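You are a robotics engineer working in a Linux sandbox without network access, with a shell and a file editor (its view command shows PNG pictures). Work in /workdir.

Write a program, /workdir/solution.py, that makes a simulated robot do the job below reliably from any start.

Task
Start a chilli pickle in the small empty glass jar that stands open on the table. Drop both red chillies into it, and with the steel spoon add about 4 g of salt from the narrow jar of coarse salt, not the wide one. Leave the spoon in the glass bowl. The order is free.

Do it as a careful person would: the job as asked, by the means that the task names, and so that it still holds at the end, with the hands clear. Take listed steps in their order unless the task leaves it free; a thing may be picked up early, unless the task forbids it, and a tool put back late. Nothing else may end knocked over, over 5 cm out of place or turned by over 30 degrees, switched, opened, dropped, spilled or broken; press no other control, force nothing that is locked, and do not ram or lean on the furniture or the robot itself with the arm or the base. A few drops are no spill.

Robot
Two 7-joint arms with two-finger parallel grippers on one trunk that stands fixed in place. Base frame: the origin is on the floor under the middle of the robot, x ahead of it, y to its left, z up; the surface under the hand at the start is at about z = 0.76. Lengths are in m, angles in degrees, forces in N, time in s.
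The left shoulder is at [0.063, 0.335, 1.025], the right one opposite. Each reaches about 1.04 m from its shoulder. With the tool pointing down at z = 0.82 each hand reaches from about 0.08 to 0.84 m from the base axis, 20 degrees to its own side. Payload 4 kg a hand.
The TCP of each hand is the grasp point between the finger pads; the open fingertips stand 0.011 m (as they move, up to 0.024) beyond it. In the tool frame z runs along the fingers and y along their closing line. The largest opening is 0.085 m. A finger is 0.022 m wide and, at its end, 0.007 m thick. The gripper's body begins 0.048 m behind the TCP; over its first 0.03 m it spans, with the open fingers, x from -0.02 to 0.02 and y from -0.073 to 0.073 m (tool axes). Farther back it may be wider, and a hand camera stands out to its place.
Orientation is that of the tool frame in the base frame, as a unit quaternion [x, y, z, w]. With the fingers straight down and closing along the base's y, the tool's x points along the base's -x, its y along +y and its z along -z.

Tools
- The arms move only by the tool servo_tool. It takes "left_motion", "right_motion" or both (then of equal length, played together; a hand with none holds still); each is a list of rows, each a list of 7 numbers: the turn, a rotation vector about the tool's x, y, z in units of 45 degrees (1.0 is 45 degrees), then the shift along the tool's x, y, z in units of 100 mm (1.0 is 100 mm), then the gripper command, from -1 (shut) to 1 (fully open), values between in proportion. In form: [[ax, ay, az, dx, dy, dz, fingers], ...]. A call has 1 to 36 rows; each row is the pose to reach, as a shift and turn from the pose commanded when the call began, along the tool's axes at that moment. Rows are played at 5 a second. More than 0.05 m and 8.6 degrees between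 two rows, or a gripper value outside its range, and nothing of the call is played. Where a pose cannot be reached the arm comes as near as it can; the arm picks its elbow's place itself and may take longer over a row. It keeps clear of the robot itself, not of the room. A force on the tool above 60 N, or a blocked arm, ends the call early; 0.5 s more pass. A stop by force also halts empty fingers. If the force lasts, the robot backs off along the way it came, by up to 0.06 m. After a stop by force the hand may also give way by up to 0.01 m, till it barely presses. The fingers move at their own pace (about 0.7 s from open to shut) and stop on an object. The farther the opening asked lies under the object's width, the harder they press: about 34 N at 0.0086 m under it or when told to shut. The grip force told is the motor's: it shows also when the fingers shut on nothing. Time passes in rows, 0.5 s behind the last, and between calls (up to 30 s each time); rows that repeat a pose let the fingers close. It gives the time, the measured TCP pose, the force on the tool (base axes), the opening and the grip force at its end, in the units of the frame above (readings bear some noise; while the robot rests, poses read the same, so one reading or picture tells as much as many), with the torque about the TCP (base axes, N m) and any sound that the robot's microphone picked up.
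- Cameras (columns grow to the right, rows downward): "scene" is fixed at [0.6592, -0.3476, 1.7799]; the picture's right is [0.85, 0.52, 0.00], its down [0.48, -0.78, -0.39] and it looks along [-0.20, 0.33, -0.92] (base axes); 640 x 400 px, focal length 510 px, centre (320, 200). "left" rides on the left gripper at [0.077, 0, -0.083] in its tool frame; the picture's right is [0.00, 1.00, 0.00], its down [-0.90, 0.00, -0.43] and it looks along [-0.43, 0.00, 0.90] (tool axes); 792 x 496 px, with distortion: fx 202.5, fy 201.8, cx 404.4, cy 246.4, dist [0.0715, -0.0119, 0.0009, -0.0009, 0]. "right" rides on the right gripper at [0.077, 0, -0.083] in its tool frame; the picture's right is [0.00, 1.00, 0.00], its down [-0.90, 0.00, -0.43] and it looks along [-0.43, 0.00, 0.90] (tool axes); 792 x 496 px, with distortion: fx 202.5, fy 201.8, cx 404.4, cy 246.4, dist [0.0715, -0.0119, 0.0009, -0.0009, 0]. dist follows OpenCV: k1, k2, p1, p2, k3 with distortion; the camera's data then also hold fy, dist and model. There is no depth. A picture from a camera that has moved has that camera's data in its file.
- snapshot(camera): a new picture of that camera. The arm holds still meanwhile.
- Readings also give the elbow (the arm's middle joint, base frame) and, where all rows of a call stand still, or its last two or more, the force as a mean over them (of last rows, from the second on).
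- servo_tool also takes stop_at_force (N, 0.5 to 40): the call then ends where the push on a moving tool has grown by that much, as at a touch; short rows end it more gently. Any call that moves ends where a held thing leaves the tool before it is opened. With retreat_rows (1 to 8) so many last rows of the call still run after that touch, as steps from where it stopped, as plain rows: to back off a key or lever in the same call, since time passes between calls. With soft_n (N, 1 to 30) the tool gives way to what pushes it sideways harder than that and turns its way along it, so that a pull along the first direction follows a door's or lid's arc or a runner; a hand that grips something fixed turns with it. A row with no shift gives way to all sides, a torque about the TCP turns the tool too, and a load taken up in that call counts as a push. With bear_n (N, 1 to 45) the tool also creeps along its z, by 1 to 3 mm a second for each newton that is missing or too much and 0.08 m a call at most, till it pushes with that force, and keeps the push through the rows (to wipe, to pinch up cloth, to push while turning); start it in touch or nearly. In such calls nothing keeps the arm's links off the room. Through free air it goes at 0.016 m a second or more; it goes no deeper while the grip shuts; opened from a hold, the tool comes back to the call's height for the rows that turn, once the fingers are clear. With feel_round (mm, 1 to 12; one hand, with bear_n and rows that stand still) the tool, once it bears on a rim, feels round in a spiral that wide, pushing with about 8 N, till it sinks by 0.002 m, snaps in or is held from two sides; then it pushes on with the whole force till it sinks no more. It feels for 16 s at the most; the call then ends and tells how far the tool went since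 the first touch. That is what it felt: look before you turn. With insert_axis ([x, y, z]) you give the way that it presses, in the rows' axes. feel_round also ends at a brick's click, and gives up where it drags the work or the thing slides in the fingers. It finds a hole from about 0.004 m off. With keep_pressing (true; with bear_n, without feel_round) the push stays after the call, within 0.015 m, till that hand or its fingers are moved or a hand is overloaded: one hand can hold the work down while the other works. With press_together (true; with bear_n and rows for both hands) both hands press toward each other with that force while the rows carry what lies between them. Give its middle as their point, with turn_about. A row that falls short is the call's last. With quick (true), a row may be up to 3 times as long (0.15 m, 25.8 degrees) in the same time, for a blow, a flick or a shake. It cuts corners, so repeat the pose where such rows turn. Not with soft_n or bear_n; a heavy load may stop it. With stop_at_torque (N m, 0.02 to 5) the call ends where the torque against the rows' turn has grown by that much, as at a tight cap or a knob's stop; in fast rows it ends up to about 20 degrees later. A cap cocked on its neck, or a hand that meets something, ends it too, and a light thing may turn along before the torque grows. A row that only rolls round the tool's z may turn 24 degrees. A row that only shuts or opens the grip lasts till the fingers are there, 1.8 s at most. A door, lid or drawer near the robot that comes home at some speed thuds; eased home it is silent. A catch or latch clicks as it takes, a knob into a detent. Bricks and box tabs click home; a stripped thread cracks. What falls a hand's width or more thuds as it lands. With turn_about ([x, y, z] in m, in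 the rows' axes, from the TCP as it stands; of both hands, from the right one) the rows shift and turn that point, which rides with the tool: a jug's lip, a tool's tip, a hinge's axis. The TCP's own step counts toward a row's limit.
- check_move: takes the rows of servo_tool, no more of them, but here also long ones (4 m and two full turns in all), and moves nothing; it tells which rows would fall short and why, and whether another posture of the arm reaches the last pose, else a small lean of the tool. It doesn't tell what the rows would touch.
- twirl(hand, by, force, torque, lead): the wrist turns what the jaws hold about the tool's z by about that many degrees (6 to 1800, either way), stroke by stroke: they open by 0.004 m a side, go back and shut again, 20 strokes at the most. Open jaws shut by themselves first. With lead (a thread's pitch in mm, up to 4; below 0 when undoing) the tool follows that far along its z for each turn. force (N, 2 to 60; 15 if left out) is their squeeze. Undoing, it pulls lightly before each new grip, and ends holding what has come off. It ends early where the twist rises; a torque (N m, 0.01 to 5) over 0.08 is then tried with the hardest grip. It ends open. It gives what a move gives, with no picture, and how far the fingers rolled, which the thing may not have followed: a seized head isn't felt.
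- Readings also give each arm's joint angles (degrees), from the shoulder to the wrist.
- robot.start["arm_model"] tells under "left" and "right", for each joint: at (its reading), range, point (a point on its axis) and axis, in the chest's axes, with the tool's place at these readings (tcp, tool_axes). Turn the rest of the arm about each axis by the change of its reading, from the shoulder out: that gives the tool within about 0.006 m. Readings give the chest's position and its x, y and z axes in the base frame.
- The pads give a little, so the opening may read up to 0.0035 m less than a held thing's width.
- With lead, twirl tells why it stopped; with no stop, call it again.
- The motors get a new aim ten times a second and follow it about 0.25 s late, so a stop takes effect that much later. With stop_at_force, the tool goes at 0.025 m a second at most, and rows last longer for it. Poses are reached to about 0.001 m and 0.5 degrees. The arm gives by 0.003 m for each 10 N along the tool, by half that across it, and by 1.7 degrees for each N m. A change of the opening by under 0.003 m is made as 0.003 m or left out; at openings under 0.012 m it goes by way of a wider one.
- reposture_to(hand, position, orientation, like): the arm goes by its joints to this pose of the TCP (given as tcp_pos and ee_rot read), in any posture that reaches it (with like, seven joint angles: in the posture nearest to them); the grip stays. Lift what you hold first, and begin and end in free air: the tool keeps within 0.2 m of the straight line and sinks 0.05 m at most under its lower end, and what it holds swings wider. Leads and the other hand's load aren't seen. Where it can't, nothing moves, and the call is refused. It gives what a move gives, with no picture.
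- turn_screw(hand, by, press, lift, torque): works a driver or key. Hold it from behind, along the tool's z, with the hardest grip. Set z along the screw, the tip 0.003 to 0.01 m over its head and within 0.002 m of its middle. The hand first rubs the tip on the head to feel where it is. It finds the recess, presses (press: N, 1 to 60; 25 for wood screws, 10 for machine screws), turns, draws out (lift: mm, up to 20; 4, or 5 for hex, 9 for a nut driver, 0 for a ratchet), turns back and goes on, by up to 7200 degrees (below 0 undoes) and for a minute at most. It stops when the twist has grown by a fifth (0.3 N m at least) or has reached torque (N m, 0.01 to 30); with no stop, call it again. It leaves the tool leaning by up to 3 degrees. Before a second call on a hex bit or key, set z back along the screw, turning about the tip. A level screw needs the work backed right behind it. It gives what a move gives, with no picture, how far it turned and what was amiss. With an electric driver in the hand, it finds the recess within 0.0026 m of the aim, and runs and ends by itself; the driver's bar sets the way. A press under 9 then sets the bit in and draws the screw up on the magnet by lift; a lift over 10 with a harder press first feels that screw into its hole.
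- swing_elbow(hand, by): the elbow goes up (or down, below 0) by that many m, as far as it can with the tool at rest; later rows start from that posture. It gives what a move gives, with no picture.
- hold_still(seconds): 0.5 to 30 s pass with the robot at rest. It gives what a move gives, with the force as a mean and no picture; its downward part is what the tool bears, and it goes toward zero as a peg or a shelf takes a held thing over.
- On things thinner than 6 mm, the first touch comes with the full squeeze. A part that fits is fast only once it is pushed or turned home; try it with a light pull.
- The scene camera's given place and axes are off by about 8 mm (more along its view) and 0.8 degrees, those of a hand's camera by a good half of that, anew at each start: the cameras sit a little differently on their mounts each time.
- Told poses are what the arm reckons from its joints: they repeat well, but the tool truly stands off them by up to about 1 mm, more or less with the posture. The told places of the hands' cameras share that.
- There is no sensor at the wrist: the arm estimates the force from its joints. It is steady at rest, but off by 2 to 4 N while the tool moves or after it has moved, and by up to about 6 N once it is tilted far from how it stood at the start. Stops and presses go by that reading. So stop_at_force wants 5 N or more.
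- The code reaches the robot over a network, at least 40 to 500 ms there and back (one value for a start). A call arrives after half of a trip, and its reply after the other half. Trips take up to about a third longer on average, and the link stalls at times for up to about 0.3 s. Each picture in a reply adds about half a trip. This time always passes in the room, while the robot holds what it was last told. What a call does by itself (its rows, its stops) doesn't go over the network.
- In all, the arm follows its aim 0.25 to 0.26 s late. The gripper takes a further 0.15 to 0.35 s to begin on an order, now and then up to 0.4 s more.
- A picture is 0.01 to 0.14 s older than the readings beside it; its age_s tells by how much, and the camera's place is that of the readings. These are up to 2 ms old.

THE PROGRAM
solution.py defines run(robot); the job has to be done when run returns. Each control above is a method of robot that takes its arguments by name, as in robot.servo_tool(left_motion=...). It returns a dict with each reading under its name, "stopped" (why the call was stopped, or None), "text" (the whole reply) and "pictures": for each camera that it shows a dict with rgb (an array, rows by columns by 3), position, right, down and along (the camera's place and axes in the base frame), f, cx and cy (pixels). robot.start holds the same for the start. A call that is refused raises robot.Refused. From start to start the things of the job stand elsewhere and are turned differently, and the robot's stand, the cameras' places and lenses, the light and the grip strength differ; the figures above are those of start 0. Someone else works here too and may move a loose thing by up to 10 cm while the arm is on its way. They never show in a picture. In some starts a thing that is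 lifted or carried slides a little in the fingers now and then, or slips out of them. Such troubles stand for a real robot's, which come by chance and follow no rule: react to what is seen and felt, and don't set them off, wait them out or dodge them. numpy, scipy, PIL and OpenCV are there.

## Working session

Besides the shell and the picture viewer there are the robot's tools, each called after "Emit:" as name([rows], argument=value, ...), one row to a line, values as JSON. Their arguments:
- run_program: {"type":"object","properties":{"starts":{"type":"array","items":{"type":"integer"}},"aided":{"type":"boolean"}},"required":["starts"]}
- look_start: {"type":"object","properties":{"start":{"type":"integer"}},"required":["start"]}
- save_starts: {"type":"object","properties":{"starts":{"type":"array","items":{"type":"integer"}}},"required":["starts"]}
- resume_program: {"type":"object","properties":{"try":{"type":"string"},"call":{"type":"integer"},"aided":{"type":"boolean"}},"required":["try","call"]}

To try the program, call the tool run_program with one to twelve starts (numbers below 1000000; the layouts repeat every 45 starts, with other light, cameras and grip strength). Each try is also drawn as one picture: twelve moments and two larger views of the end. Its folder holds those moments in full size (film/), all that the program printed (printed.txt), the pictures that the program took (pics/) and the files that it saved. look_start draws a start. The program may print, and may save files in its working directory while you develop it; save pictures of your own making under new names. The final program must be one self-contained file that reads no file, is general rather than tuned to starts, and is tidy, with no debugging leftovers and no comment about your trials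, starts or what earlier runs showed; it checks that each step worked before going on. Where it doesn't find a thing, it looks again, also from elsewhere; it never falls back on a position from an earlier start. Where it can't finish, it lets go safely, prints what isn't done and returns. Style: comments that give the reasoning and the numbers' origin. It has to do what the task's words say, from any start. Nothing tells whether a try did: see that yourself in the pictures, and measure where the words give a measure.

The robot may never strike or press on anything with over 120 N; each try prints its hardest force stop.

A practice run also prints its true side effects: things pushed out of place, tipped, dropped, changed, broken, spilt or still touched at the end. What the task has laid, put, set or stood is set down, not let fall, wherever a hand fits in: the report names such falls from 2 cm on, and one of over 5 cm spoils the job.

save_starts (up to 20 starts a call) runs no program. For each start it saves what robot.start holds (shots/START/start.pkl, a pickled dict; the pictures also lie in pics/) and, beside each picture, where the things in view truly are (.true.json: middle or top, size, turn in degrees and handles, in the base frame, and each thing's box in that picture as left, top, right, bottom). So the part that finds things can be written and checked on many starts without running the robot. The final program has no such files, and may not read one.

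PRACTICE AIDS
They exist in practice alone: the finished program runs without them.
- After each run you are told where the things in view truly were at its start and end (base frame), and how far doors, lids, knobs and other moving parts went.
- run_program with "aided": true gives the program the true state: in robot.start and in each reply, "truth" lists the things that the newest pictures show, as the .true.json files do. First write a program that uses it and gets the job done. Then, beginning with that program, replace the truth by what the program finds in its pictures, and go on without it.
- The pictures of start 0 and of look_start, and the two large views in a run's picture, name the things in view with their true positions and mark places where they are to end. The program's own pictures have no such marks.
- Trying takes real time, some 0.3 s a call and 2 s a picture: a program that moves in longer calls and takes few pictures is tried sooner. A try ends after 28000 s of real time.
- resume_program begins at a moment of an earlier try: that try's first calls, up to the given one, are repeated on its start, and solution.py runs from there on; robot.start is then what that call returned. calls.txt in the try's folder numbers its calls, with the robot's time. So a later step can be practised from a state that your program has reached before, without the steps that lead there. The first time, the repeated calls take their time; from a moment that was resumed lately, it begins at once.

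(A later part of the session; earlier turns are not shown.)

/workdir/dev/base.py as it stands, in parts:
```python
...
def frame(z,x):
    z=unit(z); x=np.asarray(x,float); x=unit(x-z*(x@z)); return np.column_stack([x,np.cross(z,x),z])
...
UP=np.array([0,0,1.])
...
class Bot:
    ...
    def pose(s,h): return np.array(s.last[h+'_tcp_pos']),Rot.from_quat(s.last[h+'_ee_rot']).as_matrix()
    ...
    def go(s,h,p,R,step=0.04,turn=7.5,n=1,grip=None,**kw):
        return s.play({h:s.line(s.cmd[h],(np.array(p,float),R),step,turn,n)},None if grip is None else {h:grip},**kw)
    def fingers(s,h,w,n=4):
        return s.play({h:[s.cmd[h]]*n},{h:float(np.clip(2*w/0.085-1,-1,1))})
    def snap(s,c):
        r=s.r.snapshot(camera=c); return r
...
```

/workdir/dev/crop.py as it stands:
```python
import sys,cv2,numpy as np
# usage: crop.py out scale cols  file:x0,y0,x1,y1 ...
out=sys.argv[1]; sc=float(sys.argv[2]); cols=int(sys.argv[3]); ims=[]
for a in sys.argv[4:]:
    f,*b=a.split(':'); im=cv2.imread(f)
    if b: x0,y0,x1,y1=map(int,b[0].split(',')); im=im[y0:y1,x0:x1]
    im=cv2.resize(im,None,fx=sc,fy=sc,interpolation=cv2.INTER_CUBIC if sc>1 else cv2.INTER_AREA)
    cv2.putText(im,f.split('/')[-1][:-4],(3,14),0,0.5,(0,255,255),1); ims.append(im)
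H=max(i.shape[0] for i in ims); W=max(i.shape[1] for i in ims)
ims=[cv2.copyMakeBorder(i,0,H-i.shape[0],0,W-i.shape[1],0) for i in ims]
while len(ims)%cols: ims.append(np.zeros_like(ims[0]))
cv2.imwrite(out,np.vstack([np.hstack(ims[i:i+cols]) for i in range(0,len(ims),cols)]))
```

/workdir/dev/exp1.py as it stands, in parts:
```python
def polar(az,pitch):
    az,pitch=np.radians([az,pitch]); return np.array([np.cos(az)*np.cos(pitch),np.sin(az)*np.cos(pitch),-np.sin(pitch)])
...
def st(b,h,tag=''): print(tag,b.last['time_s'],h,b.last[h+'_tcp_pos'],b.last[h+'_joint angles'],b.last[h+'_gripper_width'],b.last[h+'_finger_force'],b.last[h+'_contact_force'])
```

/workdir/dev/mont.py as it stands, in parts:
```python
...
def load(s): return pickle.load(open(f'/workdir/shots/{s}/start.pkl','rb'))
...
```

Emit:
run_program(starts=[2], aided=true)

```text
start 2: the program ran to its end; ended at 80 s after 30 calls; force stops 0; side effects: salt jar was pushed out of place; salt jar is still touched; spoon is still touched; picture: runs/006_start2/film.png
truly, at the start (base frame, m): chilli middle [0.373, -0.046, 0.763], turned -18.0 degrees; empty jar middle [0.686, -0.063, 0.819], turned 106.0 degrees; chilli middle [0.266, -0.33, 0.764], turned -121.0 degrees; spoon middle [0.683, 0.11, 0.8], turned 13.0 degrees; salt jar middle [0.926, 0.122, 0.821], turned 40.0 degrees; glass bowl middle [0.638, 0.108, 0.787], turned -90.0 degrees; candle middle [0.49, 0.115, 0.782], turned -90.0 degrees; turmeric slice middle [0.519, -0.147, 0.773], turned -170.0 degrees; turmeric slice middle [0.497, -0.164, 0.767], turned 50.0 degrees; turmeric slice middle [0.502, -0.13, 0.768], turned 120.0 degrees; turmeric slice middle [0.517, -0.15, 0.768], turned -90.0 degrees;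 ginger slice middle [0.504, -0.002, 0.773], turned -170.0 degrees; blue saucer middle [0.515, -0.155, 0.769], turned -90.0 degrees; turmeric slice middle [0.526, -0.172, 0.769], turned -20.0 degrees; ginger slice middle [0.502, -0.002, 0.768], turned -90.0 degrees; chilli middle [0.509, -0.253, 0.764], turned -90.0 degrees
truly, at the end (base frame, m): chilli middle [0.373, -0.046, 0.763], turned -18.0 degrees; empty jar middle [0.686, -0.063, 0.819], turned 106.0 degrees; chilli middle [0.266, -0.33, 0.764], turned -121.0 degrees; spoon middle [0.55, -0.058, 1.006], turned -90.0 degrees; salt jar middle [0.55, 0.172, 0.932], turned -36.0 degrees; glass bowl middle [0.638, 0.108, 0.787], turned -90.0 degrees; candle middle [0.49, 0.115, 0.782], turned -90.0 degrees; leafy twig middle [0.634, 0.032, 0.766], turned -90.0 degrees; ginger slice middle [0.504, -0.002, 0.773], turned -170.0 degrees; ginger slice middle [0.533, -0.01, 0.768], turned 120.0 degrees; ginger slice middle [0.502, -0.002, 0.768], turned -90.0 degrees; lemon wedge middle [0.552, 0.331, 0.771], turned -88.0 degrees; lemon wedge middle [0.521, 0.332, 0.77], turned -85.0 degrees; white saucer middle [0.515, -0.02, 0.769], turned -90.0 degrees; lemon wedge middle [0.582, 0.332, 0.77], turned -100.0 degrees; ginger slice middle [0.499, -0.031, 0.768], turned -20.0 degrees
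.0542, 0.8413] [-1.8, 64.7, -54.7, 62.0, 29.5, 75.9, 95.6] 0.0129 29.1 [1.2, -0.9, 2.5]
spoon {'name': 'spoon', 'centre': [0.602, 0.084, 0.8], 'size': [0.168, 0.037, 0.014], 'yaw': -136.0, 'tilt': 24, 'foot_top_z': [0.758, 0.841]}
glass bowl {'name': 'glass bowl', 'centre': [0.638, 0.108, 0.787], 'size': [0.129, 0.127, 0.053], 'yaw': -90.0, 'tilt': 0, 'foot_top_z': [0.76, 0.813]}
jump left [0.741 0.168 1.043] [ 31.  32.  25. 112.  15. -36. -23.] 0.0001
   got 39.6 [29.9, 31.6, 24.0, 112.4, 14.0, -35.9, -21.5] [0.0001 0.0005 0.0006] None
jump right [ 0.485 -0.029  0.966] [ 30.  23.   6. 141.  25. -48. -10.] 0.0003
   got 48.4 [30.5, 23.2, 6.5, 140.9, 25.0, -48.7, -10.2] [ 0.0002 -0.0002  0.    ] None
 55.3 right [0.5487, 0.032, 0.84] [34.6, 49.6, 6.0, 127.3, 16.2, -60.5, -5.9] 0.0125 28.8 [-1.1, 2.0, -1.3]
spoon {'name': 'spoon', 'centre': [0.602, 0.084, 0.8], 'size': [0.168, 0.037, 0.014], 'yaw': -136.0, 'tilt': 24, 'foot_top_z': [0.758, 0.841]}
 60.8 right [0.55, -0.1305, 1.0495] [-3.6, 33.3, 7.0, 89.7, 117.0, -83.1, -56.0] 0.0125 29.0 [-2.0, 0.2, -1.1]
salt jar {'name': 'salt jar', 'centre': [0.926, 0.122, 0.821], 'size': [0.076, 0.076, 0.123], 'yaw': 40.0, 'tilt': 0, 'foot_top_z': [0.76, 0.883]}
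salt jar {'name': 'salt jar', 'centre': [0.926, 0.122, 0.821], 'size': [0.076, 0.076, 0.123], 'yaw': 40.0, 'tilt': 0, 'foot_top_z': [0.76, 0.883]}
 66.5 left [0.9259, 0.1221, 0.845] [23.1, 69.5, 20.1, 71.4, 7.8, -32.3, -25.2] 0.0851 0.1 [-1.9, 1.6, -2.3]
 68.6 left [0.9258, 0.1226, 0.8462] [23.0, 69.4, 20.1, 71.5, 7.8, -32.3, -25.2] 0.0739 29.1 [-1.9, 2.4, -0.4]
salt jar {'name': 'salt jar', 'centre': [0.926, 0.121, 0.821], 'size': [0.076, 0.076, 0.123], 'yaw': 39.0, 'tilt': 0, 'foot_top_z': [0.76, 0.883]}
 71.4 left [0.9263, 0.1226, 0.9748] [21.6, 56.1, 17.1, 72.4, 17.9, -21.0, -29.9] 0.0739 28.6 [-1.9, 2.1, -6.7]
salt jar {'name': 'salt jar', 'centre': [0.926, 0.121, 0.945], 'size': [0.076, 0.076, 0.123], 'yaw': 38.0, 'tilt': 2, 'foot_top_z': [0.882, 1.009]}
 76.0 left [0.6004, 0.18, 0.9805] [-44.8, 47.8, -79.4, 106.2, 57.5, 31.6, -10.4] 0.0739 28.3 [0.8, 0.3, -5.4]
 79.1 left [0.5496, 0.1505, 0.9598] [-26.7, 59.4, -87.0, 82.8, 49.4, 77.2, 35.6] 0.0739 28.5 [0.7, 0.2, -3.5]
salt jar {'name': 'salt jar', 'centre': [0.55, 0.172, 0.932], 'size': [0.076, 0.076, 0.123], 'yaw': -36.0, 'tilt': 24, 'foot_top_z': [0.854, 1.01]}
spoon {'name': 'spoon', 'centre': [0.55, -0.058, 1.006], 'size': [0.168, 0.037, 0.014], 'yaw': -90.0, 'tilt': 28, 'foot_top_z': [0.96, 1.052]}
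```

```bash
cd /workdir; P=runs/006_start2/pics; cat runs/006_start2/calls.txt | tr '\n' ';'; python3 dev/crop.py view/a.png 0.7 3 $(ls $P/*.png | grep -v 000_)
```

```text
1 10.3 s reposture_to;2 12.3 s servo_tool;3 13.8 s servo_tool;4 15.9 s servo_tool;5 22.9 s servo_tool;6 25.0 s servo_tool;7 26.4 s servo_tool;8 26.9 s snapshot;9 30.1 s servo_tool;10 39.6 s reposture_to;11 48.4 s reposture_to;12 50.4 s servo_tool;13 50.8 s snapshot;14 53.0 s servo_tool;15 55.3 s servo_tool;16 55.7 s snapshot;17 57.8 s servo_tool;18 60.8 s servo_tool;19 61.2 s snapshot;20 63.7 s servo_tool;21 64.0 s snapshot;22 66.5 s servo_tool;23 68.6 s servo_tool;24 69.0 s snapshot;25 71.4 s servo_tool;26 71.9 s snapshot;27 76.0 s servo_tool;28 79.1 s servo_tool;29 79.5 s snapshot;30 80.0 s snapshot;
```

View /workdir/view/a.png

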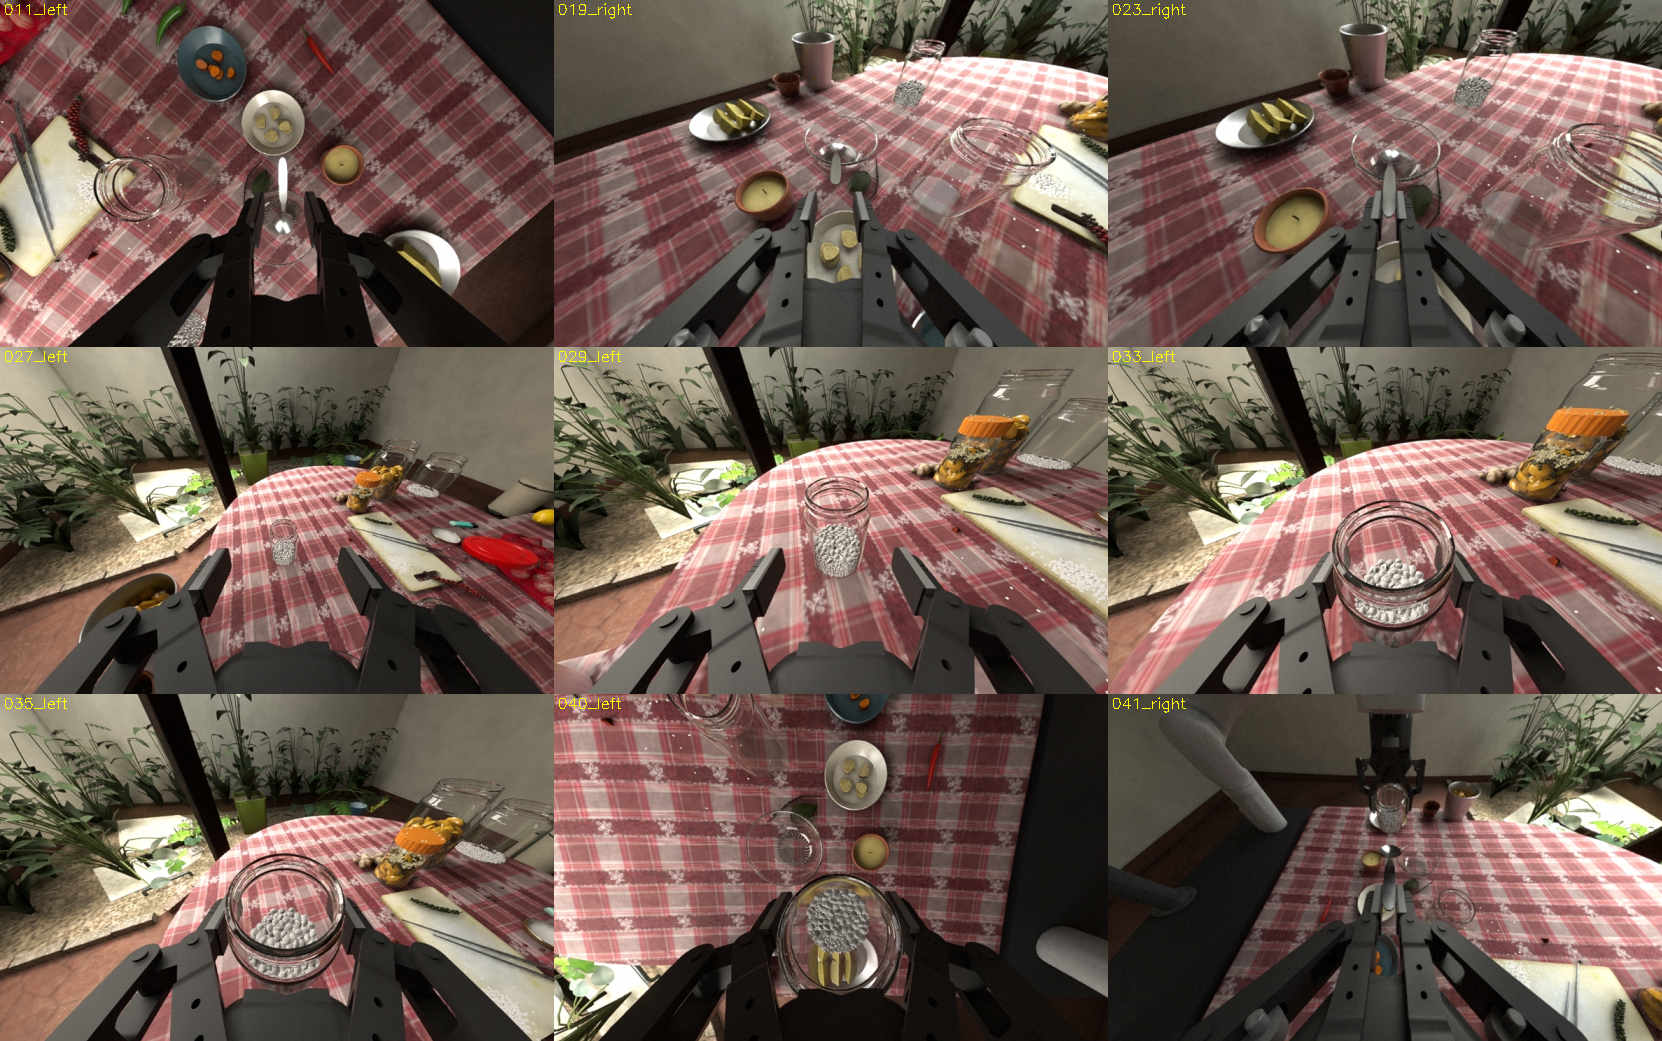

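```bash
cd /workdir; cat >> dev/exp1.py <<'E'
def rel(b,h,name,c=None):
    T={t['name']:t for t in b.snap(c or h)['truth']}; t=T.get(name)
    if t is None: print('not seen',name); return
    p,R=b.pose(h); print(name,'in hand',np.round(R.T@(np.array(t['centre'])-p)*1000,1),'tilt',t['tilt'],'yaw',t['yaw'],'toolpitch',round(np.degrees(np.arcsin(-R[2,2])),1),'t',b.last['time_s'],b.last[h+'_gripper_width'],b.last[h+'_contact_force'])
    return t
E
cat dev/base.py dev/exp1.py > solution.py; cat >> solution.py <<'E'
def run(robot):
    b=Bot.__new__(Bot); b.r=robot; print(robot.start.keys())
    b=Bot(robot); b.grip={'left':1,'right':-1}
    salt=np.array([0.926,0.122,0.821])
    az=np.degrees(np.arctan2(salt[1]-0.335,salt[0]-0.063))
    zl=polar(az,22); Rl=frame(zl,UP)
    g=np.array([salt[0],salt[1],0.812])-polar(az,0)*0.002
    b.go('left',g-polar(az,0)*0.05+UP*0.02,Rl)
    b.go('left',g,Rl,step=0.012); st(b,'left'); b.fingers('left',0); st(b,'left'); rel(b,'left','salt jar')
    b.go('left',g+UP*0.02,Rl,step=0.01); rel(b,'left','salt jar')
    b.go('left',g+UP*0.15,Rl,step=0.02); rel(b,'left','salt jar')
    b.last=robot.hold_still(seconds=5); rel(b,'left','salt jar')
    R=frame(polar(-45,50),UP); b.go('left',[0.6,0.18,0.98],R,step=0.025,turn=5); rel(b,'left','salt jar')
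    R=frame(polar(-90,22+55),polar(-90,0)); b.go('left',[0.55,0.15,0.96],R,step=0.025,turn=5); st(b,'left'); rel(b,'left','salt jar')
    b.last=robot.hold_still(seconds=10); rel(b,'left','salt jar')
    R=frame(polar(-90,22+70),polar(-90,0)); b.go('left',[0.55,0.15,0.96],R,step=0.025,turn=5); st(b,'left'); rel(b,'left','salt jar')
    b.last=robot.hold_still(seconds=10); rel(b,'left','salt jar'); rel(b,'right','spoon')
E
```

```text
(no output)
```

Emit:
resume_program(try="006_start2", call=20, aided=true)

```text
start 2: the program ran to its end; ended at 116 s after 21 calls; force stops 0; side effects: salt jar tipped; salt jar was pushed out of place; salt jar is still touched; spoon is still touched; picture: runs/007_start2/film.png
truly, at the start (base frame, m): chilli middle [0.373, -0.046, 0.763], turned -18.0 degrees; empty jar middle [0.686, -0.063, 0.819], turned 106.0 degrees; chilli middle [0.266, -0.33, 0.764], turned -121.0 degrees; spoon middle [0.683, 0.11, 0.8], turned 13.0 degrees; salt jar middle [0.926, 0.122, 0.821], turned 40.0 degrees; glass bowl middle [0.638, 0.108, 0.787], turned -90.0 degrees; candle middle [0.49, 0.115, 0.782], turned -90.0 degrees; turmeric slice middle [0.519, -0.147, 0.773], turned -170.0 degrees; turmeric slice middle [0.497, -0.164, 0.767], turned 50.0 degrees; turmeric slice middle [0.502, -0.13, 0.768], turned 120.0 degrees; turmeric slice middle [0.517, -0.15, 0.768], turned -90.0 degrees; ginger slice middle [0.504, -0.002, 0.773], turned -170.0 degrees; blue saucer middle [0.515, -0.155, 0.769], turned -90.0 degrees; turmeric slice middle [0.526, -0.172, 0.769], turned -20.0 degrees; ginger slice middle [0.502, -0.002, 0.768], turned -90.0 degrees; chilli middle [0.509, -0.253, 0.764], turned -90.0 degrees
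truly, at the end (base frame, m): chilli middle [0.373, -0.046, 0.763], turned -18.0 degrees; empty jar middle [0.686, -0.063, 0.819], turned 106.0 degrees; chilli middle [0.266, -0.33, 0.764], turned -121.0 degrees; spoon middle [0.55, -0.058, 1.005], turned -90.0 degrees; salt jar middle [0.55, 0.15, 0.958], turned -22.0 degrees; glass bowl middle [0.638, 0.108, 0.787], turned -90.0 degrees; candle middle [0.49, 0.115, 0.782], turned -90.0 degrees; leafy twig middle [0.634, 0.032, 0.766], turned -90.0 degrees; ginger slice middle [0.504, -0.002, 0.773], turned -170.0 degrees; ginger slice middle [0.533, -0.01, 0.768], turned 120.0 degrees; ginger slice middle [0.502, -0.002, 0.768], turned -90.0 degrees; lemon wedge middle [0.552, 0.331, 0.771], turned -88.0 degrees; white saucer middle [0.515, -0.02, 0.769], turned -90.0 degrees; lemon wedge middle [0.521, 0.332, 0.77], turned -85.0 degrees; lemon wedge middle [0.582, 0.332, 0.77], turned -100.0 degrees; ginger slice middle [0.499, -0.031, 0.768], turned -20.0 degrees
dict_keys(['stopped', 'text', 'time_s', 'left_tcp_pos', 'left_ee_rot', 'left_contact_force', 'left_ft_torque', 'left_gripper_width', 'left_finger_force', 'left_joint angles', 'left_elbow', 'right_tcp_pos', 'right_ee_rot', 'right_contact_force', 'right_ft_torque', 'right_gripper_width', 'right_finger_force', 'right_joint angles', 'right_elbow', "left joints allow a turn about the tool's z of", 'chest position', 'chest axes', 'truth', 'pictures', 'arm_model'])
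 66.8 left [0.9239, 0.1223, 0.8122] [22.0, 71.2, 18.4, 69.3, 10.3, -28.5, -26.5] 0.0851 0.0 [-1.4, 1.7, -2.6]
 68.9 left [0.9235, 0.1233, 0.8127] [22.1, 71.2, 18.6, 69.5, 10.0, -28.6, -26.3] 0.0739 28.6 [-0.1, 2.7, -0.1]
salt jar in hand [ 9.6  0.8 -0.9] tilt 0 yaw 39.0 toolpitch 21.9 t 68.9 0.0739 [-0.1, 2.7, -0.1]
salt jar in hand [ 9.6  1.3 -1.1] tilt 0 yaw 39.0 toolpitch 21.9 t 71.7 0.0739 [-1.6, 2.0, -7.0]
salt jar in hand [ 5.   1.  -0.3] tilt 4 yaw 38.0 toolpitch 21.9 t 74.6 0.0739 [-0.4, 1.6, -6.5]
salt jar in hand [ 5.   0.6 -0.5] tilt 4 yaw 38.0 toolpitch 21.9 t 81.1 0.0739 [-1.3, 0.4, -7.6]
salt jar in hand [1.6 1.5 1. ] tilt 21 yaw 9.0 toolpitch 49.9 t 85.4 0.0739 [-0.8, -0.3, -4.1]
 89.1 left [0.5504, 0.1498, 0.9609] [-23.8, 55.7, -81.6, 81.1, 46.6, 77.4, 36.6] 0.0739 28.3 [0.9, 0.5, -3.9]
salt jar in hand [1.3 0.4 2.3] tilt 45 yaw -29.0 toolpitch 76.4 t 89.1 0.0739 [0.9, 0.5, -3.9]
salt jar in hand [0.7 0.3 2.8] tilt 45 yaw -29.0 toolpitch 76.7 t 100.5 0.0739 [-0.3, 1.1, -3.6]
 103.4 left [0.55, 0.1498, 0.9609] [-11.7, 52.3, -73.1, 75.3, 50.1, 87.3, 33.5] 0.0739 28.2 [-1.1, -0.2, -3.4]
salt jar in hand [-0.1 -0.   2.9] tilt 59 yaw -22.0 toolpitch 88.6 t 103.4 0.0739 [-1.1, -0.2, -3.4]
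salt jar in hand [-0.1  0.1  2.7] tilt 59 yaw -22.0 toolpitch 88.6 t 114.8 0.0739 [-1.1, -0.3, -3.4]
spoon in hand [-2.9  0.5 85. ] tilt 29 yaw -90.0 toolpitch 30.1 t 114.8 0.0125 [-1.7, 0.8, -1.4]
```

```bash
cd /workdir; P=runs/007_start2/pics; tail -3 runs/007_start2/calls.txt; ls $P/*.png | tr '\n' ' '; python3 dev/crop.py view/a.png 1.6 3 $(for f in $(ls $P/*.png | tail -10 | sed -n '1p;3p;5p;7p;9p;10p'); do echo $f:230,90,580,430; done)
```

```text
39 114.8 s hold_still
40 115.2 s snapshot
41 115.7 s snapshot
runs/007_start2/pics/034_left.png runs/007_start2/pics/036_left.png runs/007_start2/pics/039_left.png runs/007_start2/pics/042_left.png runs/007_start2/pics/044_left.png runs/007_start2/pics/047_left.png runs/007_start2/pics/050_left.png runs/007_start2/pics/052_left.png runs/007_start2/pics/055_left.png runs/007_start2/pics/056_right.png 
```

View /workdir/view/a.png

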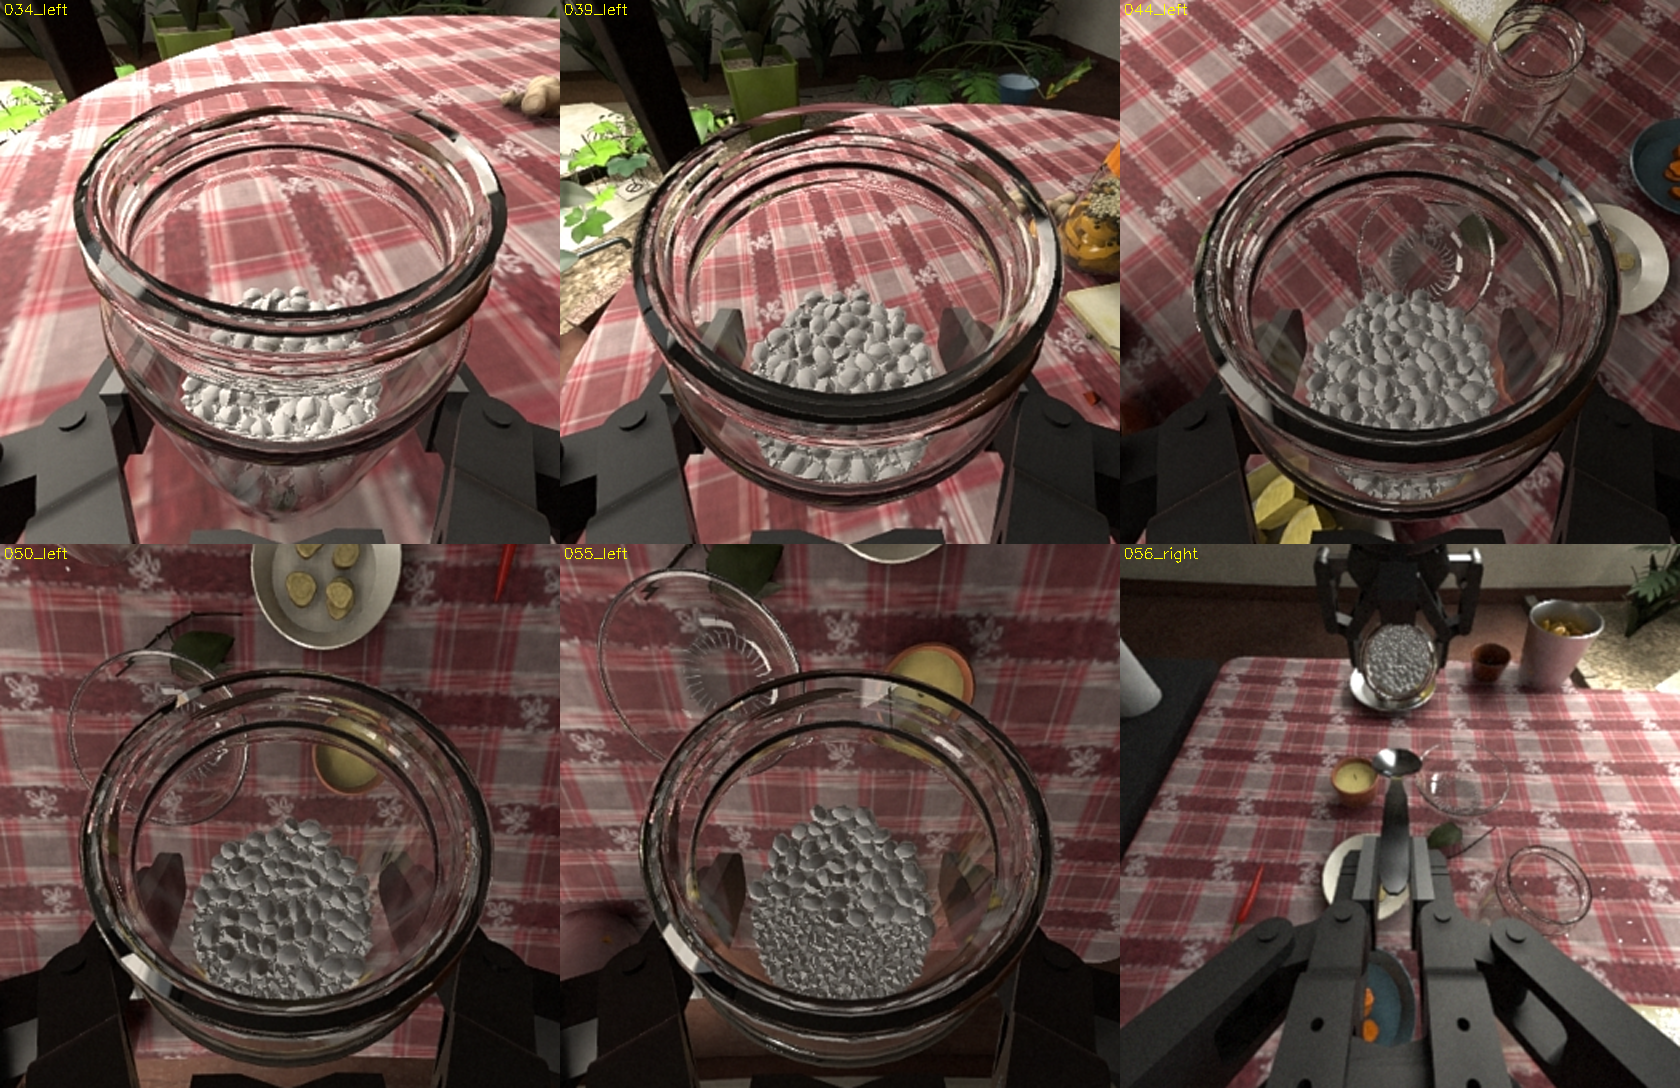

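```bash
cd /workdir
mkdir -p src; cat > src/10_geometry.py <<'E'
import itertools

import cv2
import numpy as np
from scipy import ndimage
from scipy.optimize import least_squares, minimize
from scipy.spatial.transform import Rotation

UP = np.array([0.0, 0.0, 1.0])
HANDS = ("left", "right")
TABLE = 0.76


def unit(v):
    v = np.asarray(v, float)
    return v / np.linalg.norm(v)


def heading(azimuth, dip=0.0):
    """Unit vector at that azimuth, dip degrees below the level."""
    a, d = np.radians([azimuth, dip])
    return np.array([np.cos(a) * np.cos(d), np.sin(a) * np.cos(d), -np.sin(d)])


def azimuth_of(v):
    return float(np.degrees(np.arctan2(v[1], v[0])))


def dip_of(v):
    return float(np.degrees(np.arcsin(np.clip(-unit(v)[2], -1, 1))))


def wrap(degrees):
    return (degrees + 180.0) % 360.0 - 180.0


def turn(axis, degrees):
    return Rotation.from_rotvec(unit(axis) * np.radians(degrees)).as_matrix()


def axes(z, x):
    """Rotation whose third column is z and whose first is as near to x as can be."""
    z = unit(z)
    x = unit(np.asarray(x, float) - z * np.dot(x, z))
    return np.column_stack([x, np.cross(z, x), z])


def pose(position=(0, 0, 0), rotation=np.eye(3)):
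    T = np.eye(4)
    T[:3, :3], T[:3, 3] = rotation, position
    return T


def inverse(T):
    return pose(-T[:3, :3].T @ T[:3, 3], T[:3, :3].T)


def carry(T, points):
    return np.asarray(points, float) @ T[:3, :3].T + T[:3, 3]


def shifted(T, by):
    return pose(T[:3, 3] + by, T[:3, :3])


def swung(T, point, axis, degrees):
    """T turned about the line through point."""
    R = turn(axis, degrees)
    return pose(point + R @ (T[:3, 3] - point), R @ T[:3, :3])


def gap(A, B):
    """Distance (m) and angle (degrees) between two poses."""
    cos = (np.trace(A[:3, :3].T @ B[:3, :3]) - 1) / 2
    return np.linalg.norm(A[:3, 3] - B[:3, 3]), np.degrees(np.arccos(np.clip(cos, -1, 1)))


def line(A, B, step=0.04, swing=7.5):
    """Poses from A (left out) to B, no more than step and swing apart."""
    distance, angle = gap(A, B)
    n = max(1, int(np.ceil(max(distance / step, angle / swing))))
    spin = Rotation.from_matrix(A[:3, :3].T @ B[:3, :3]).as_rotvec()
    return [pose(A[:3, 3] + (B[:3, 3] - A[:3, 3]) * k / n,
                 A[:3, :3] @ Rotation.from_rotvec(spin * k / n).as_matrix()) for k in range(1, n + 1)]


def route(poses, step=0.04, swing=7.5):
    return [T for A, B in zip(poses, poses[1:]) for T in line(A, B, step, swing)]


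def circle(centre, radius, normal=UP, n=72):
    R = axes(normal, [0.36, 0.8, 0.48])
    t = np.arange(n) * 2 * np.pi / n
    return np.asarray(centre) + radius * (np.outer(np.cos(t), R[:, 0]) + np.outer(np.sin(t), R[:, 1]))

E
cat > src/20_camera.py <<'E'

# ---------------------------------------------------------------- cameras

class Picture:
    """One picture with its camera. mount (shift and rotation vector, camera axes) is the
    correction to the told place; all pictures of a camera share the same array."""

    def __init__(self, data, mount, name):
        self.name, self.mount, self.rgb = name, mount, np.ascontiguousarray(data["rgb"])
        told = np.column_stack([data["right"], data["down"], data["along"]])
        self.told = pose(data["position"], Rotation.from_matrix(told).as_matrix())
        self.focal = np.array([data["f"], data.get("fy", data["f"])])
        self.centre = np.array([data["cx"], data["cy"]]) - 0.5
        self.dist = np.array(data.get("dist", np.zeros(5)), float)
        self.opening = 0.085

    def place(self, mount=None):
        m = self.mount if mount is None else mount
        return self.told @ pose(m[:3], Rotation.from_rotvec(m[3:]).as_matrix())

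    @property
    def eye(self):
        return self.place()[:3, 3]

    def project(self, points):
        c = carry(inverse(self.place()), points)
        x, y = np.moveaxis(c[..., :2] / np.maximum(c[..., 2:], 1e-4), -1, 0)
        r = np.minimum(x * x + y * y, 6.0)      # beyond the corners the polynomial folds back
        k1, k2, p1, p2 = self.dist[:4]
        g = 1 + k1 * r + k2 * r * r
        return np.stack([x * g + 2 * p1 * x * y + p2 * (r + 2 * x * x),
                         y * g + 2 * p2 * x * y + p1 * (r + 2 * y * y)], -1) * self.focal + self.centre

    def bearings(self, pixels):
        """Lines of sight in the camera's own axes."""
        seen = ((np.asarray(pixels, float) - self.centre) / self.focal).reshape(-1, 1, 2)
        flat = cv2.undistortPointsIter(seen, np.eye(3), self.dist, None, None, (1, 20, 0))[:, 0]
        return np.column_stack([flat, np.ones(len(flat))])

    def on_level(self, pixels, z):
        T = self.place()
        rays = self.bearings(pixels) @ T[:3, :3].T
        return T[:3, 3] + rays * ((z - T[2, 3]) / rays[:, 2])[:, None]

    def sample(self, image, points, border=0):
        uv = self.project(points).astype(np.float32)
        flat = uv.reshape(-1, uv.shape[-2], 2)
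        out = cv2.remap(image, flat[..., 0], flat[..., 1], cv2.INTER_LINEAR, borderValue=border)
        return out.reshape(uv.shape[:-1] + image.shape[2:])

    def free(self):
        """1 where the picture shows the room and not the camera's own gripper. The outline is
        that of the fingers and their links, drawn a little too large."""
        mask = np.ones(self.rgb.shape[:2], np.uint8)
        if self.name != "scene":
            k = self.opening / 0.085
            side = np.array([[0, 500], [0, 375 + 35 * (1 - k)], [-4 + 72 * k, 352], [-4 + 66 * k, 268],
                             [32 + 76 * k, 268], [70 + 70 * k, 312], [125 + 90 * k, 325 + 15 * k],
                             [400, 470], [400, 500]])
            side[:, 0] = np.maximum(side[:, 0], 0)
            for sign in (-1, 1):
                cv2.fillPoly(mask, [np.int32(side * [sign, 1] + [self.centre[0], 0])], 0)
        return mask

    def shows(self, points):
        return self.sample(self.free().astype(np.float32), points) > 0.99

    def grain(self, points):
        """Size of a pixel at these points, on a level surface (mean of both directions)."""
        rays = np.asarray(points) - self.eye
        distance = np.linalg.norm(rays, axis=-1)
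        return distance / self.focal[0] / np.sqrt(np.maximum(-rays[..., 2] / distance, 0.05))


class Grid:
    """Level raster in the base frame: rows run along x, columns along y."""

    def __init__(self, low, high, step):
        self.low, self.step = np.array(low[:2], float), step
        self.shape = tuple(int(round((b - a) / step)) + 1 for a, b in zip(low[:2], high[:2]))

    @classmethod
    def around(cls, centre, reach, step):
        return cls(np.array(centre[:2]) - reach, np.array(centre[:2]) + reach, step)

    def points(self, z):
        cells = np.moveaxis(np.indices(self.shape), 0, -1)
        return self.at(cells, z)

    def at(self, cells, z):
        xy = self.low + np.asarray(cells, float) * self.step
        return np.concatenate([xy, np.full(xy.shape[:-1] + (1,), z)], -1)

    def cell(self, points):
        return (np.asarray(points)[..., :2] - self.low) / self.step


def blur(image, sigma):
    return cv2.GaussianBlur(image, (0, 0), sigma)


def peak(score):
    """Place of the highest value, to a fraction of a cell."""
    i, j = np.unravel_index(np.argmax(score), score.shape)
    place = np.array([i, j], float)
    if 0 < i < score.shape[0] - 1 and 0 < j < score.shape[1] - 1:
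        for k, (a, b, c) in enumerate((score[i - 1:i + 2, j], score[i, j - 1:j + 2])):
            place[k] += 0.5 * (a - c) / min(a - 2 * b + c, -1e-9)
    return place, float(score[i, j])


def cloth_matches(a, b, reach):
    """Spots of the tablecloth seen in both pictures, as lines of sight in each. reach (cells)
    stays under half of the pattern's 4 cm repeat."""
    grid = Grid((0.15, -0.7), (1.25, 0.7), 0.002)
    points = grid.points(TABLE)
    grains = [p.grain(points) for p in (a, b)]
    usable = a.shows(points) & b.shows(points) & (np.maximum(*grains) < 0.0045)
    half = 13
    usable = cv2.erode(usable.astype(np.uint8), np.ones((2 * half + 7,) * 2, np.uint8), borderValue=0)
    usable[:half + reach + 1] = usable[-half - reach - 1:] = 0
    usable[:, :half + reach + 1] = usable[:, -half - reach - 1:] = 0
    if not usable.any():
        return None
    flat = [blur(p.sample(np.log(p.rgb[..., 1].astype(np.float32) + 12), points), 0.9) for p in (a, b)]
    flat = [f - blur(f, 6) for f in flat]
    corners = cv2.goodFeaturesToTrack(flat[0], 150, 0.02, 12, mask=usable, blockSize=13)
    found = []
    for j, i in [] if corners is None else corners[:, 0].astype(int):
        w = half + reach
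        score = cv2.matchTemplate(flat[1][i - w:i + w + 1, j - w:j + w + 1],
                                  flat[0][i - half:i + half + 1, j - half:j + half + 1], cv2.TM_CCOEFF_NORMED)
        place, best = peak(score)
        if best > 0.75 and np.abs(place - reach).max() < reach - 0.5:
            found.append([i, j, i + place[0] - reach, j + place[1] - reach, np.hypot(grains[0][i, j], grains[1][i, j])])
    if len(found) < 8:
        return None
    found = np.array(found)
    return (a, b, a.bearings(a.project(grid.at(found[:, :2], TABLE))),
            b.bearings(b.project(grid.at(found[:, 2:4], TABLE))), found[:, 4])


def calibrate(pictures, mounts):
    """Finds how each camera sits on its mount: with the right mounts, a spot of the cloth lies
    at the same place in all pictures. The priors are the told errors of the cameras. Returns the
    number of spots that agree."""
    names = sorted({p.name for p in pictures})
    spread = np.concatenate([np.array([0.003] * 3 + [0.005] * 3) * (2 if n == "scene" else 1) for n in names])

    def misfit(x, pairs):
        trial = dict(zip(names, (x[:-1] * spread).reshape(-1, 6)))
        level = TABLE + 0.001 * x[-1]
        parts = [x]
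        for a, b, seen_a, seen_b, size in pairs:
            spots = []
            for p, seen in ((a, seen_a), (b, seen_b)):
                T = p.place(trial[p.name])
                rays = seen @ T[:3, :3].T
                spots.append(T[:2, 3] + rays[:, :2] * ((level - T[2, 3]) / rays[:, 2:]))
            error = (spots[0] - spots[1]) / (0.3 * size[:, None] + 0.0003)
            parts.append((error / (1 + np.sum(error ** 2, 1, keepdims=True) / 4) ** 0.35).ravel())
        return np.concatenate(parts)

    x = np.append(np.concatenate([mounts[n] for n in names]) / spread, 0)
    agreeing = 0
    for reach in (10, 4):
        pairs = [m for a, b in itertools.combinations(pictures, 2) for m in [cloth_matches(a, b, reach)] if m]
        if not pairs:
            break
        fit = least_squares(misfit, x, args=(pairs,), max_nfev=25)
        x = fit.x
        for n, m in zip(names, (x[:-1] * spread).reshape(-1, 6)):
            mounts[n][:] = m
        agreeing = int(np.sum(np.hypot(*fit.fun[len(x):].reshape(-1, 2).T) < 1.2))
    return agreeing

E
cat > dev/devlib.py <<'E'
import glob,json,os,sys,time,pickle
def loadsrc(upto='99'):
    src=''.join(open(f).read() for f in sorted(glob.glob('/workdir/src/*.py')) if os.path.basename(f)[:2]<=upto)
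    open('/tmp/_all.py','w').write(src)
    return compile(src,'/tmp/_all.py','exec')
exec(loadsrc())
def new_mounts(): return {n:np.zeros(6) for n in('left','right','scene')}
def loadpic(f,mounts,opening=0.085):
    d=json.load(open(f[:-4]+'.json')); d['rgb']=cv2.imread(f)[:,:,::-1].copy(); n=f[:-4].split('_')[-1]
    p=Picture(d,mounts[n],n); p.opening=opening; p.file=f; return p
def draw(im,p,pts,col=(0,255,0),sc=1,off=(0,0)):
    for u,v in (p.project(pts)-off+0.5)*sc-0.5:
        if abs(u)<1e4 and abs(v)<1e4: cv2.circle(im,(int(round(u)),int(round(v))),1,col,-1)
def zoom(p,box,sc): 
    x0,y0,x1,y1=box; return cv2.resize(p.rgb[y0:y1,x0:x1],None,fx=sc,fy=sc,interpolation=cv2.INTER_CUBIC)
def tile(ims,cols):
    ims=[np.dstack([i]*3) if i.ndim==2 else i for i in ims]
    H=max(i.shape[0] for i in ims); W=max(i.shape[1] for i in ims)
    ims=[cv2.copyMakeBorder(np.ascontiguousarray(i),0,H-i.shape[0],0,W-i.shape[1],0) for i in ims]
    while len(ims)%cols: ims.append(np.zeros_like(ims[0]))
    return np.vstack([np.hstack(ims[i:i+cols]) for i in range(0,len(ims),cols)])
def save(im,f='/workdir/view/a.png'): cv2.imwrite(f,np.clip(im,0,255).astype(np.uint8)[:,:,::-1])
E
cat > /tmp/t.py <<'E'
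exec(open('/workdir/dev/devlib.py').read())
np.set_printoptions(precision=2,suppress=True)
def go(fs):
    M=new_mounts(); P=[loadpic('/workdir/runs/'+f+'.png',M) for f in fs]; t=time.time()
    print(calibrate(P,M),time.time()-t)
    for n in M: print(' ',n,M[n][:3]*1000,np.degrees(M[n][3:]))
    return M
a='005_start2/pics/'; b='006_start2/pics/'
M=go([a+'000_left',a+'000_right',a+'000_scene',a+'003_left',a+'014_left',b+'011_left',b+'027_left',b+'019_right',b+'041_right',a+'024_right'])
pickle.dump(M,open('/workdir/dev/mount2.pkl','wb'))
go([a+'000_left',a+'000_right',a+'000_scene',a+'003_left',b+'041_right'])
go([a+'000_left',a+'000_right',a+'000_scene'])
go([a+'014_left',b+'011_left',b+'027_left',a+'007_left',b+'019_right',b+'041_right',a+'000_right'])
ims=[]
for f,o in [(a+'000_left',.085),(a+'005_left',0.038),(a+'010_left',0.013),(b+'041_right',0.013)]:
    p=loadpic('/workdir/runs/'+f+'.png',M,o); im=(255*(p.rgb/255.)**.6).astype(np.uint8); im[cv2.morphologyEx(p.free(),cv2.MORPH_GRADIENT,np.ones((2,2)))>0]=(0,255,0); ims.append(im[230:])
save(tile(ims,2))
E
python3 /tmp/t.py
```

```text
1803 10.659001350402832
  left [-0.93 -0.87  4.09] [0.05 0.04 0.3 ]
  right [ 0.06 -1.52 -6.64] [-0.1   0.3  -0.48]
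  scene [ 0.67 -1.3   7.37] [ 0.44 -0.24 -0.26]
609 2.470327138900757
  left [-1.05 -1.61  1.77] [-0.04  0.08  0.29]
  right [-0.62 -2.7  -8.86] [-0.21  0.33 -0.55]
  scene [-1.9  -1.81  2.15] [ 0.42 -0.14 -0.3 ]
288 0.7650604248046875
  left [-0.85  1.42  4.1 ] [-0.01  0.1   0.46]
  right [ 0.92 -0.31 -6.27] [-0.14  0.3  -0.39]
  scene [-0.37  1.84  5.05] [ 0.5  -0.1  -0.14]
526 4.645610570907593
  left [-0.8  -0.25  4.22] [ 0.19 -0.    0.23]
  right [ 0.34 -1.39 -6.66] [-0.11  0.28 -0.57]
  scene [0. 0. 0.] [0. 0. 0.]
```

View /workdir/view/a.png

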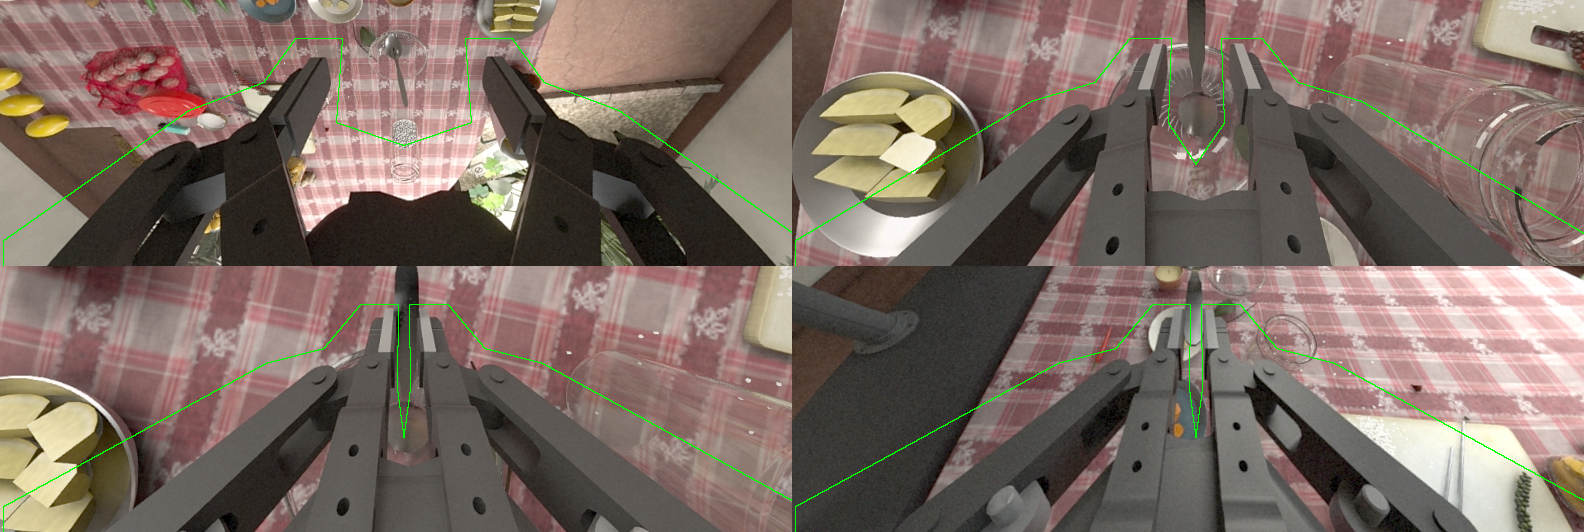

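```bash
cd /workdir; python3 - <<'E'
import re
s=open('src/20_camera.py').read()
s=s.replace("(x[:-1] * spread)","(x * spread)").replace("        level = TABLE + 0.001 * x[-1]\n","").replace("((level - T[2, 3])","((TABLE - T[2, 3])").replace("np.append(np.concatenate([mounts[n] for n in names]) / spread, 0)","np.concatenate([mounts[n] for n in names]) / spread")
open('src/20_camera.py','w').write(s)
E
sed -i '/^ims=/,$d' /tmp/t.py; python3 /tmp/t.py
cat > /tmp/t2.py <<'E'
exec(open('/workdir/dev/devlib.py').read())
M=pickle.load(open('/workdir/dev/mount2.pkl','rb'))
def section(p,c,r0=0.045,z0=0.755,z1=0.892,s=0.00016,side=False):
    d=unit((c-p.eye)*[1,1,0]); 
    if side: d=np.cross(UP,d)
    xs=np.arange(-r0,r0,s); zs=np.arange(z1,z0,-s)
    P=c*[1,1,0]+xs[None,:,None]*d+zs[:,None,None]*UP
    im=p.sample(p.rgb,P); im=(255*(im/255.)**.8).astype(np.uint8)
    for x in np.arange(-0.04,0.041,0.01):
        for z in np.arange(0.76,z1,0.01):
            cv2.circle(im,(int((x+r0)/s),int((z1-z)/s)),2,(0,255,0),-1); cv2.putText(im,f'{z*1000:.0f}',(0,int((z1-z)/s)),0,0.4,(255,255,0),1)
    return im
a=loadpic('/workdir/runs/005_start2/pics/022_right.png',M); 
b=loadpic('/workdir/runs/006_start2/pics/029_left.png',M); 
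c=loadpic('/workdir/runs/007_start2/pics/034_left.png',M); 
S=np.array([0.926,0.122,0.821])
i1=section(a,S,side=True)
im=zoom(c,(250,120,560,420),3)
for r,z,col in[(0.032,0.8828,(0,255,0)),(0.029,0.8828,(0,255,255)),(0.029,0.867,(255,255,0)),(0.038,0.858,(0,0,255)),(0.033,0.79,(255,0,255))]:
    draw(im,c,circle([0.926,0.121,z],r),col,3,(250,120))
im2=zoom(b,(345,170,465,345),5)
for r,z,col in[(0.032,0.8828,(0,255,0)),(0.029,0.867,(255,255,0)),(0.038,0.858,(0,0,255)),(0.033,0.79,(255,0,255)),(0.036,0.76,(255,0,255))]:
    draw(im2,b,circle([0.926,0.122,z],r,n=36),col,5,(345,170))
save(np.hstack([tile([i1,im*0],2)[:,:i1.shape[1]],im,tile([im2,im*0],2)[:,:im2.shape[1]]]))
E
python3 /tmp/t2.py
```

```text
1795 10.22062349319458
  left [-0.84 -0.81  3.86] [0.06 0.03 0.32]
  right [ 0.1  -1.58 -6.85] [-0.09  0.3  -0.46]
  scene [ 0.69 -1.18  7.34] [ 0.45 -0.24 -0.24]
613 2.4442625045776367
  left [-0.97 -1.49  1.61] [-0.03  0.07  0.31]
  right [-0.55 -2.68 -9.02] [-0.2   0.32 -0.53]
  scene [-2.12 -1.81  2.05] [ 0.43 -0.13 -0.29]
288 0.7645084857940674
  left [-0.9   1.37  4.05] [-0.01  0.1   0.46]
  right [ 0.95 -0.23 -6.28] [-0.12  0.3  -0.39]
  scene [-0.3   1.88  5.21] [ 0.51 -0.11 -0.14]
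536 4.981114387512207
  left [-0.67 -0.09  3.9 ] [ 0.22 -0.01  0.25]
  right [ 0.42 -1.48 -7.04] [-0.11  0.27 -0.54]
  scene [0. 0. 0.] [0. 0. 0.]
```

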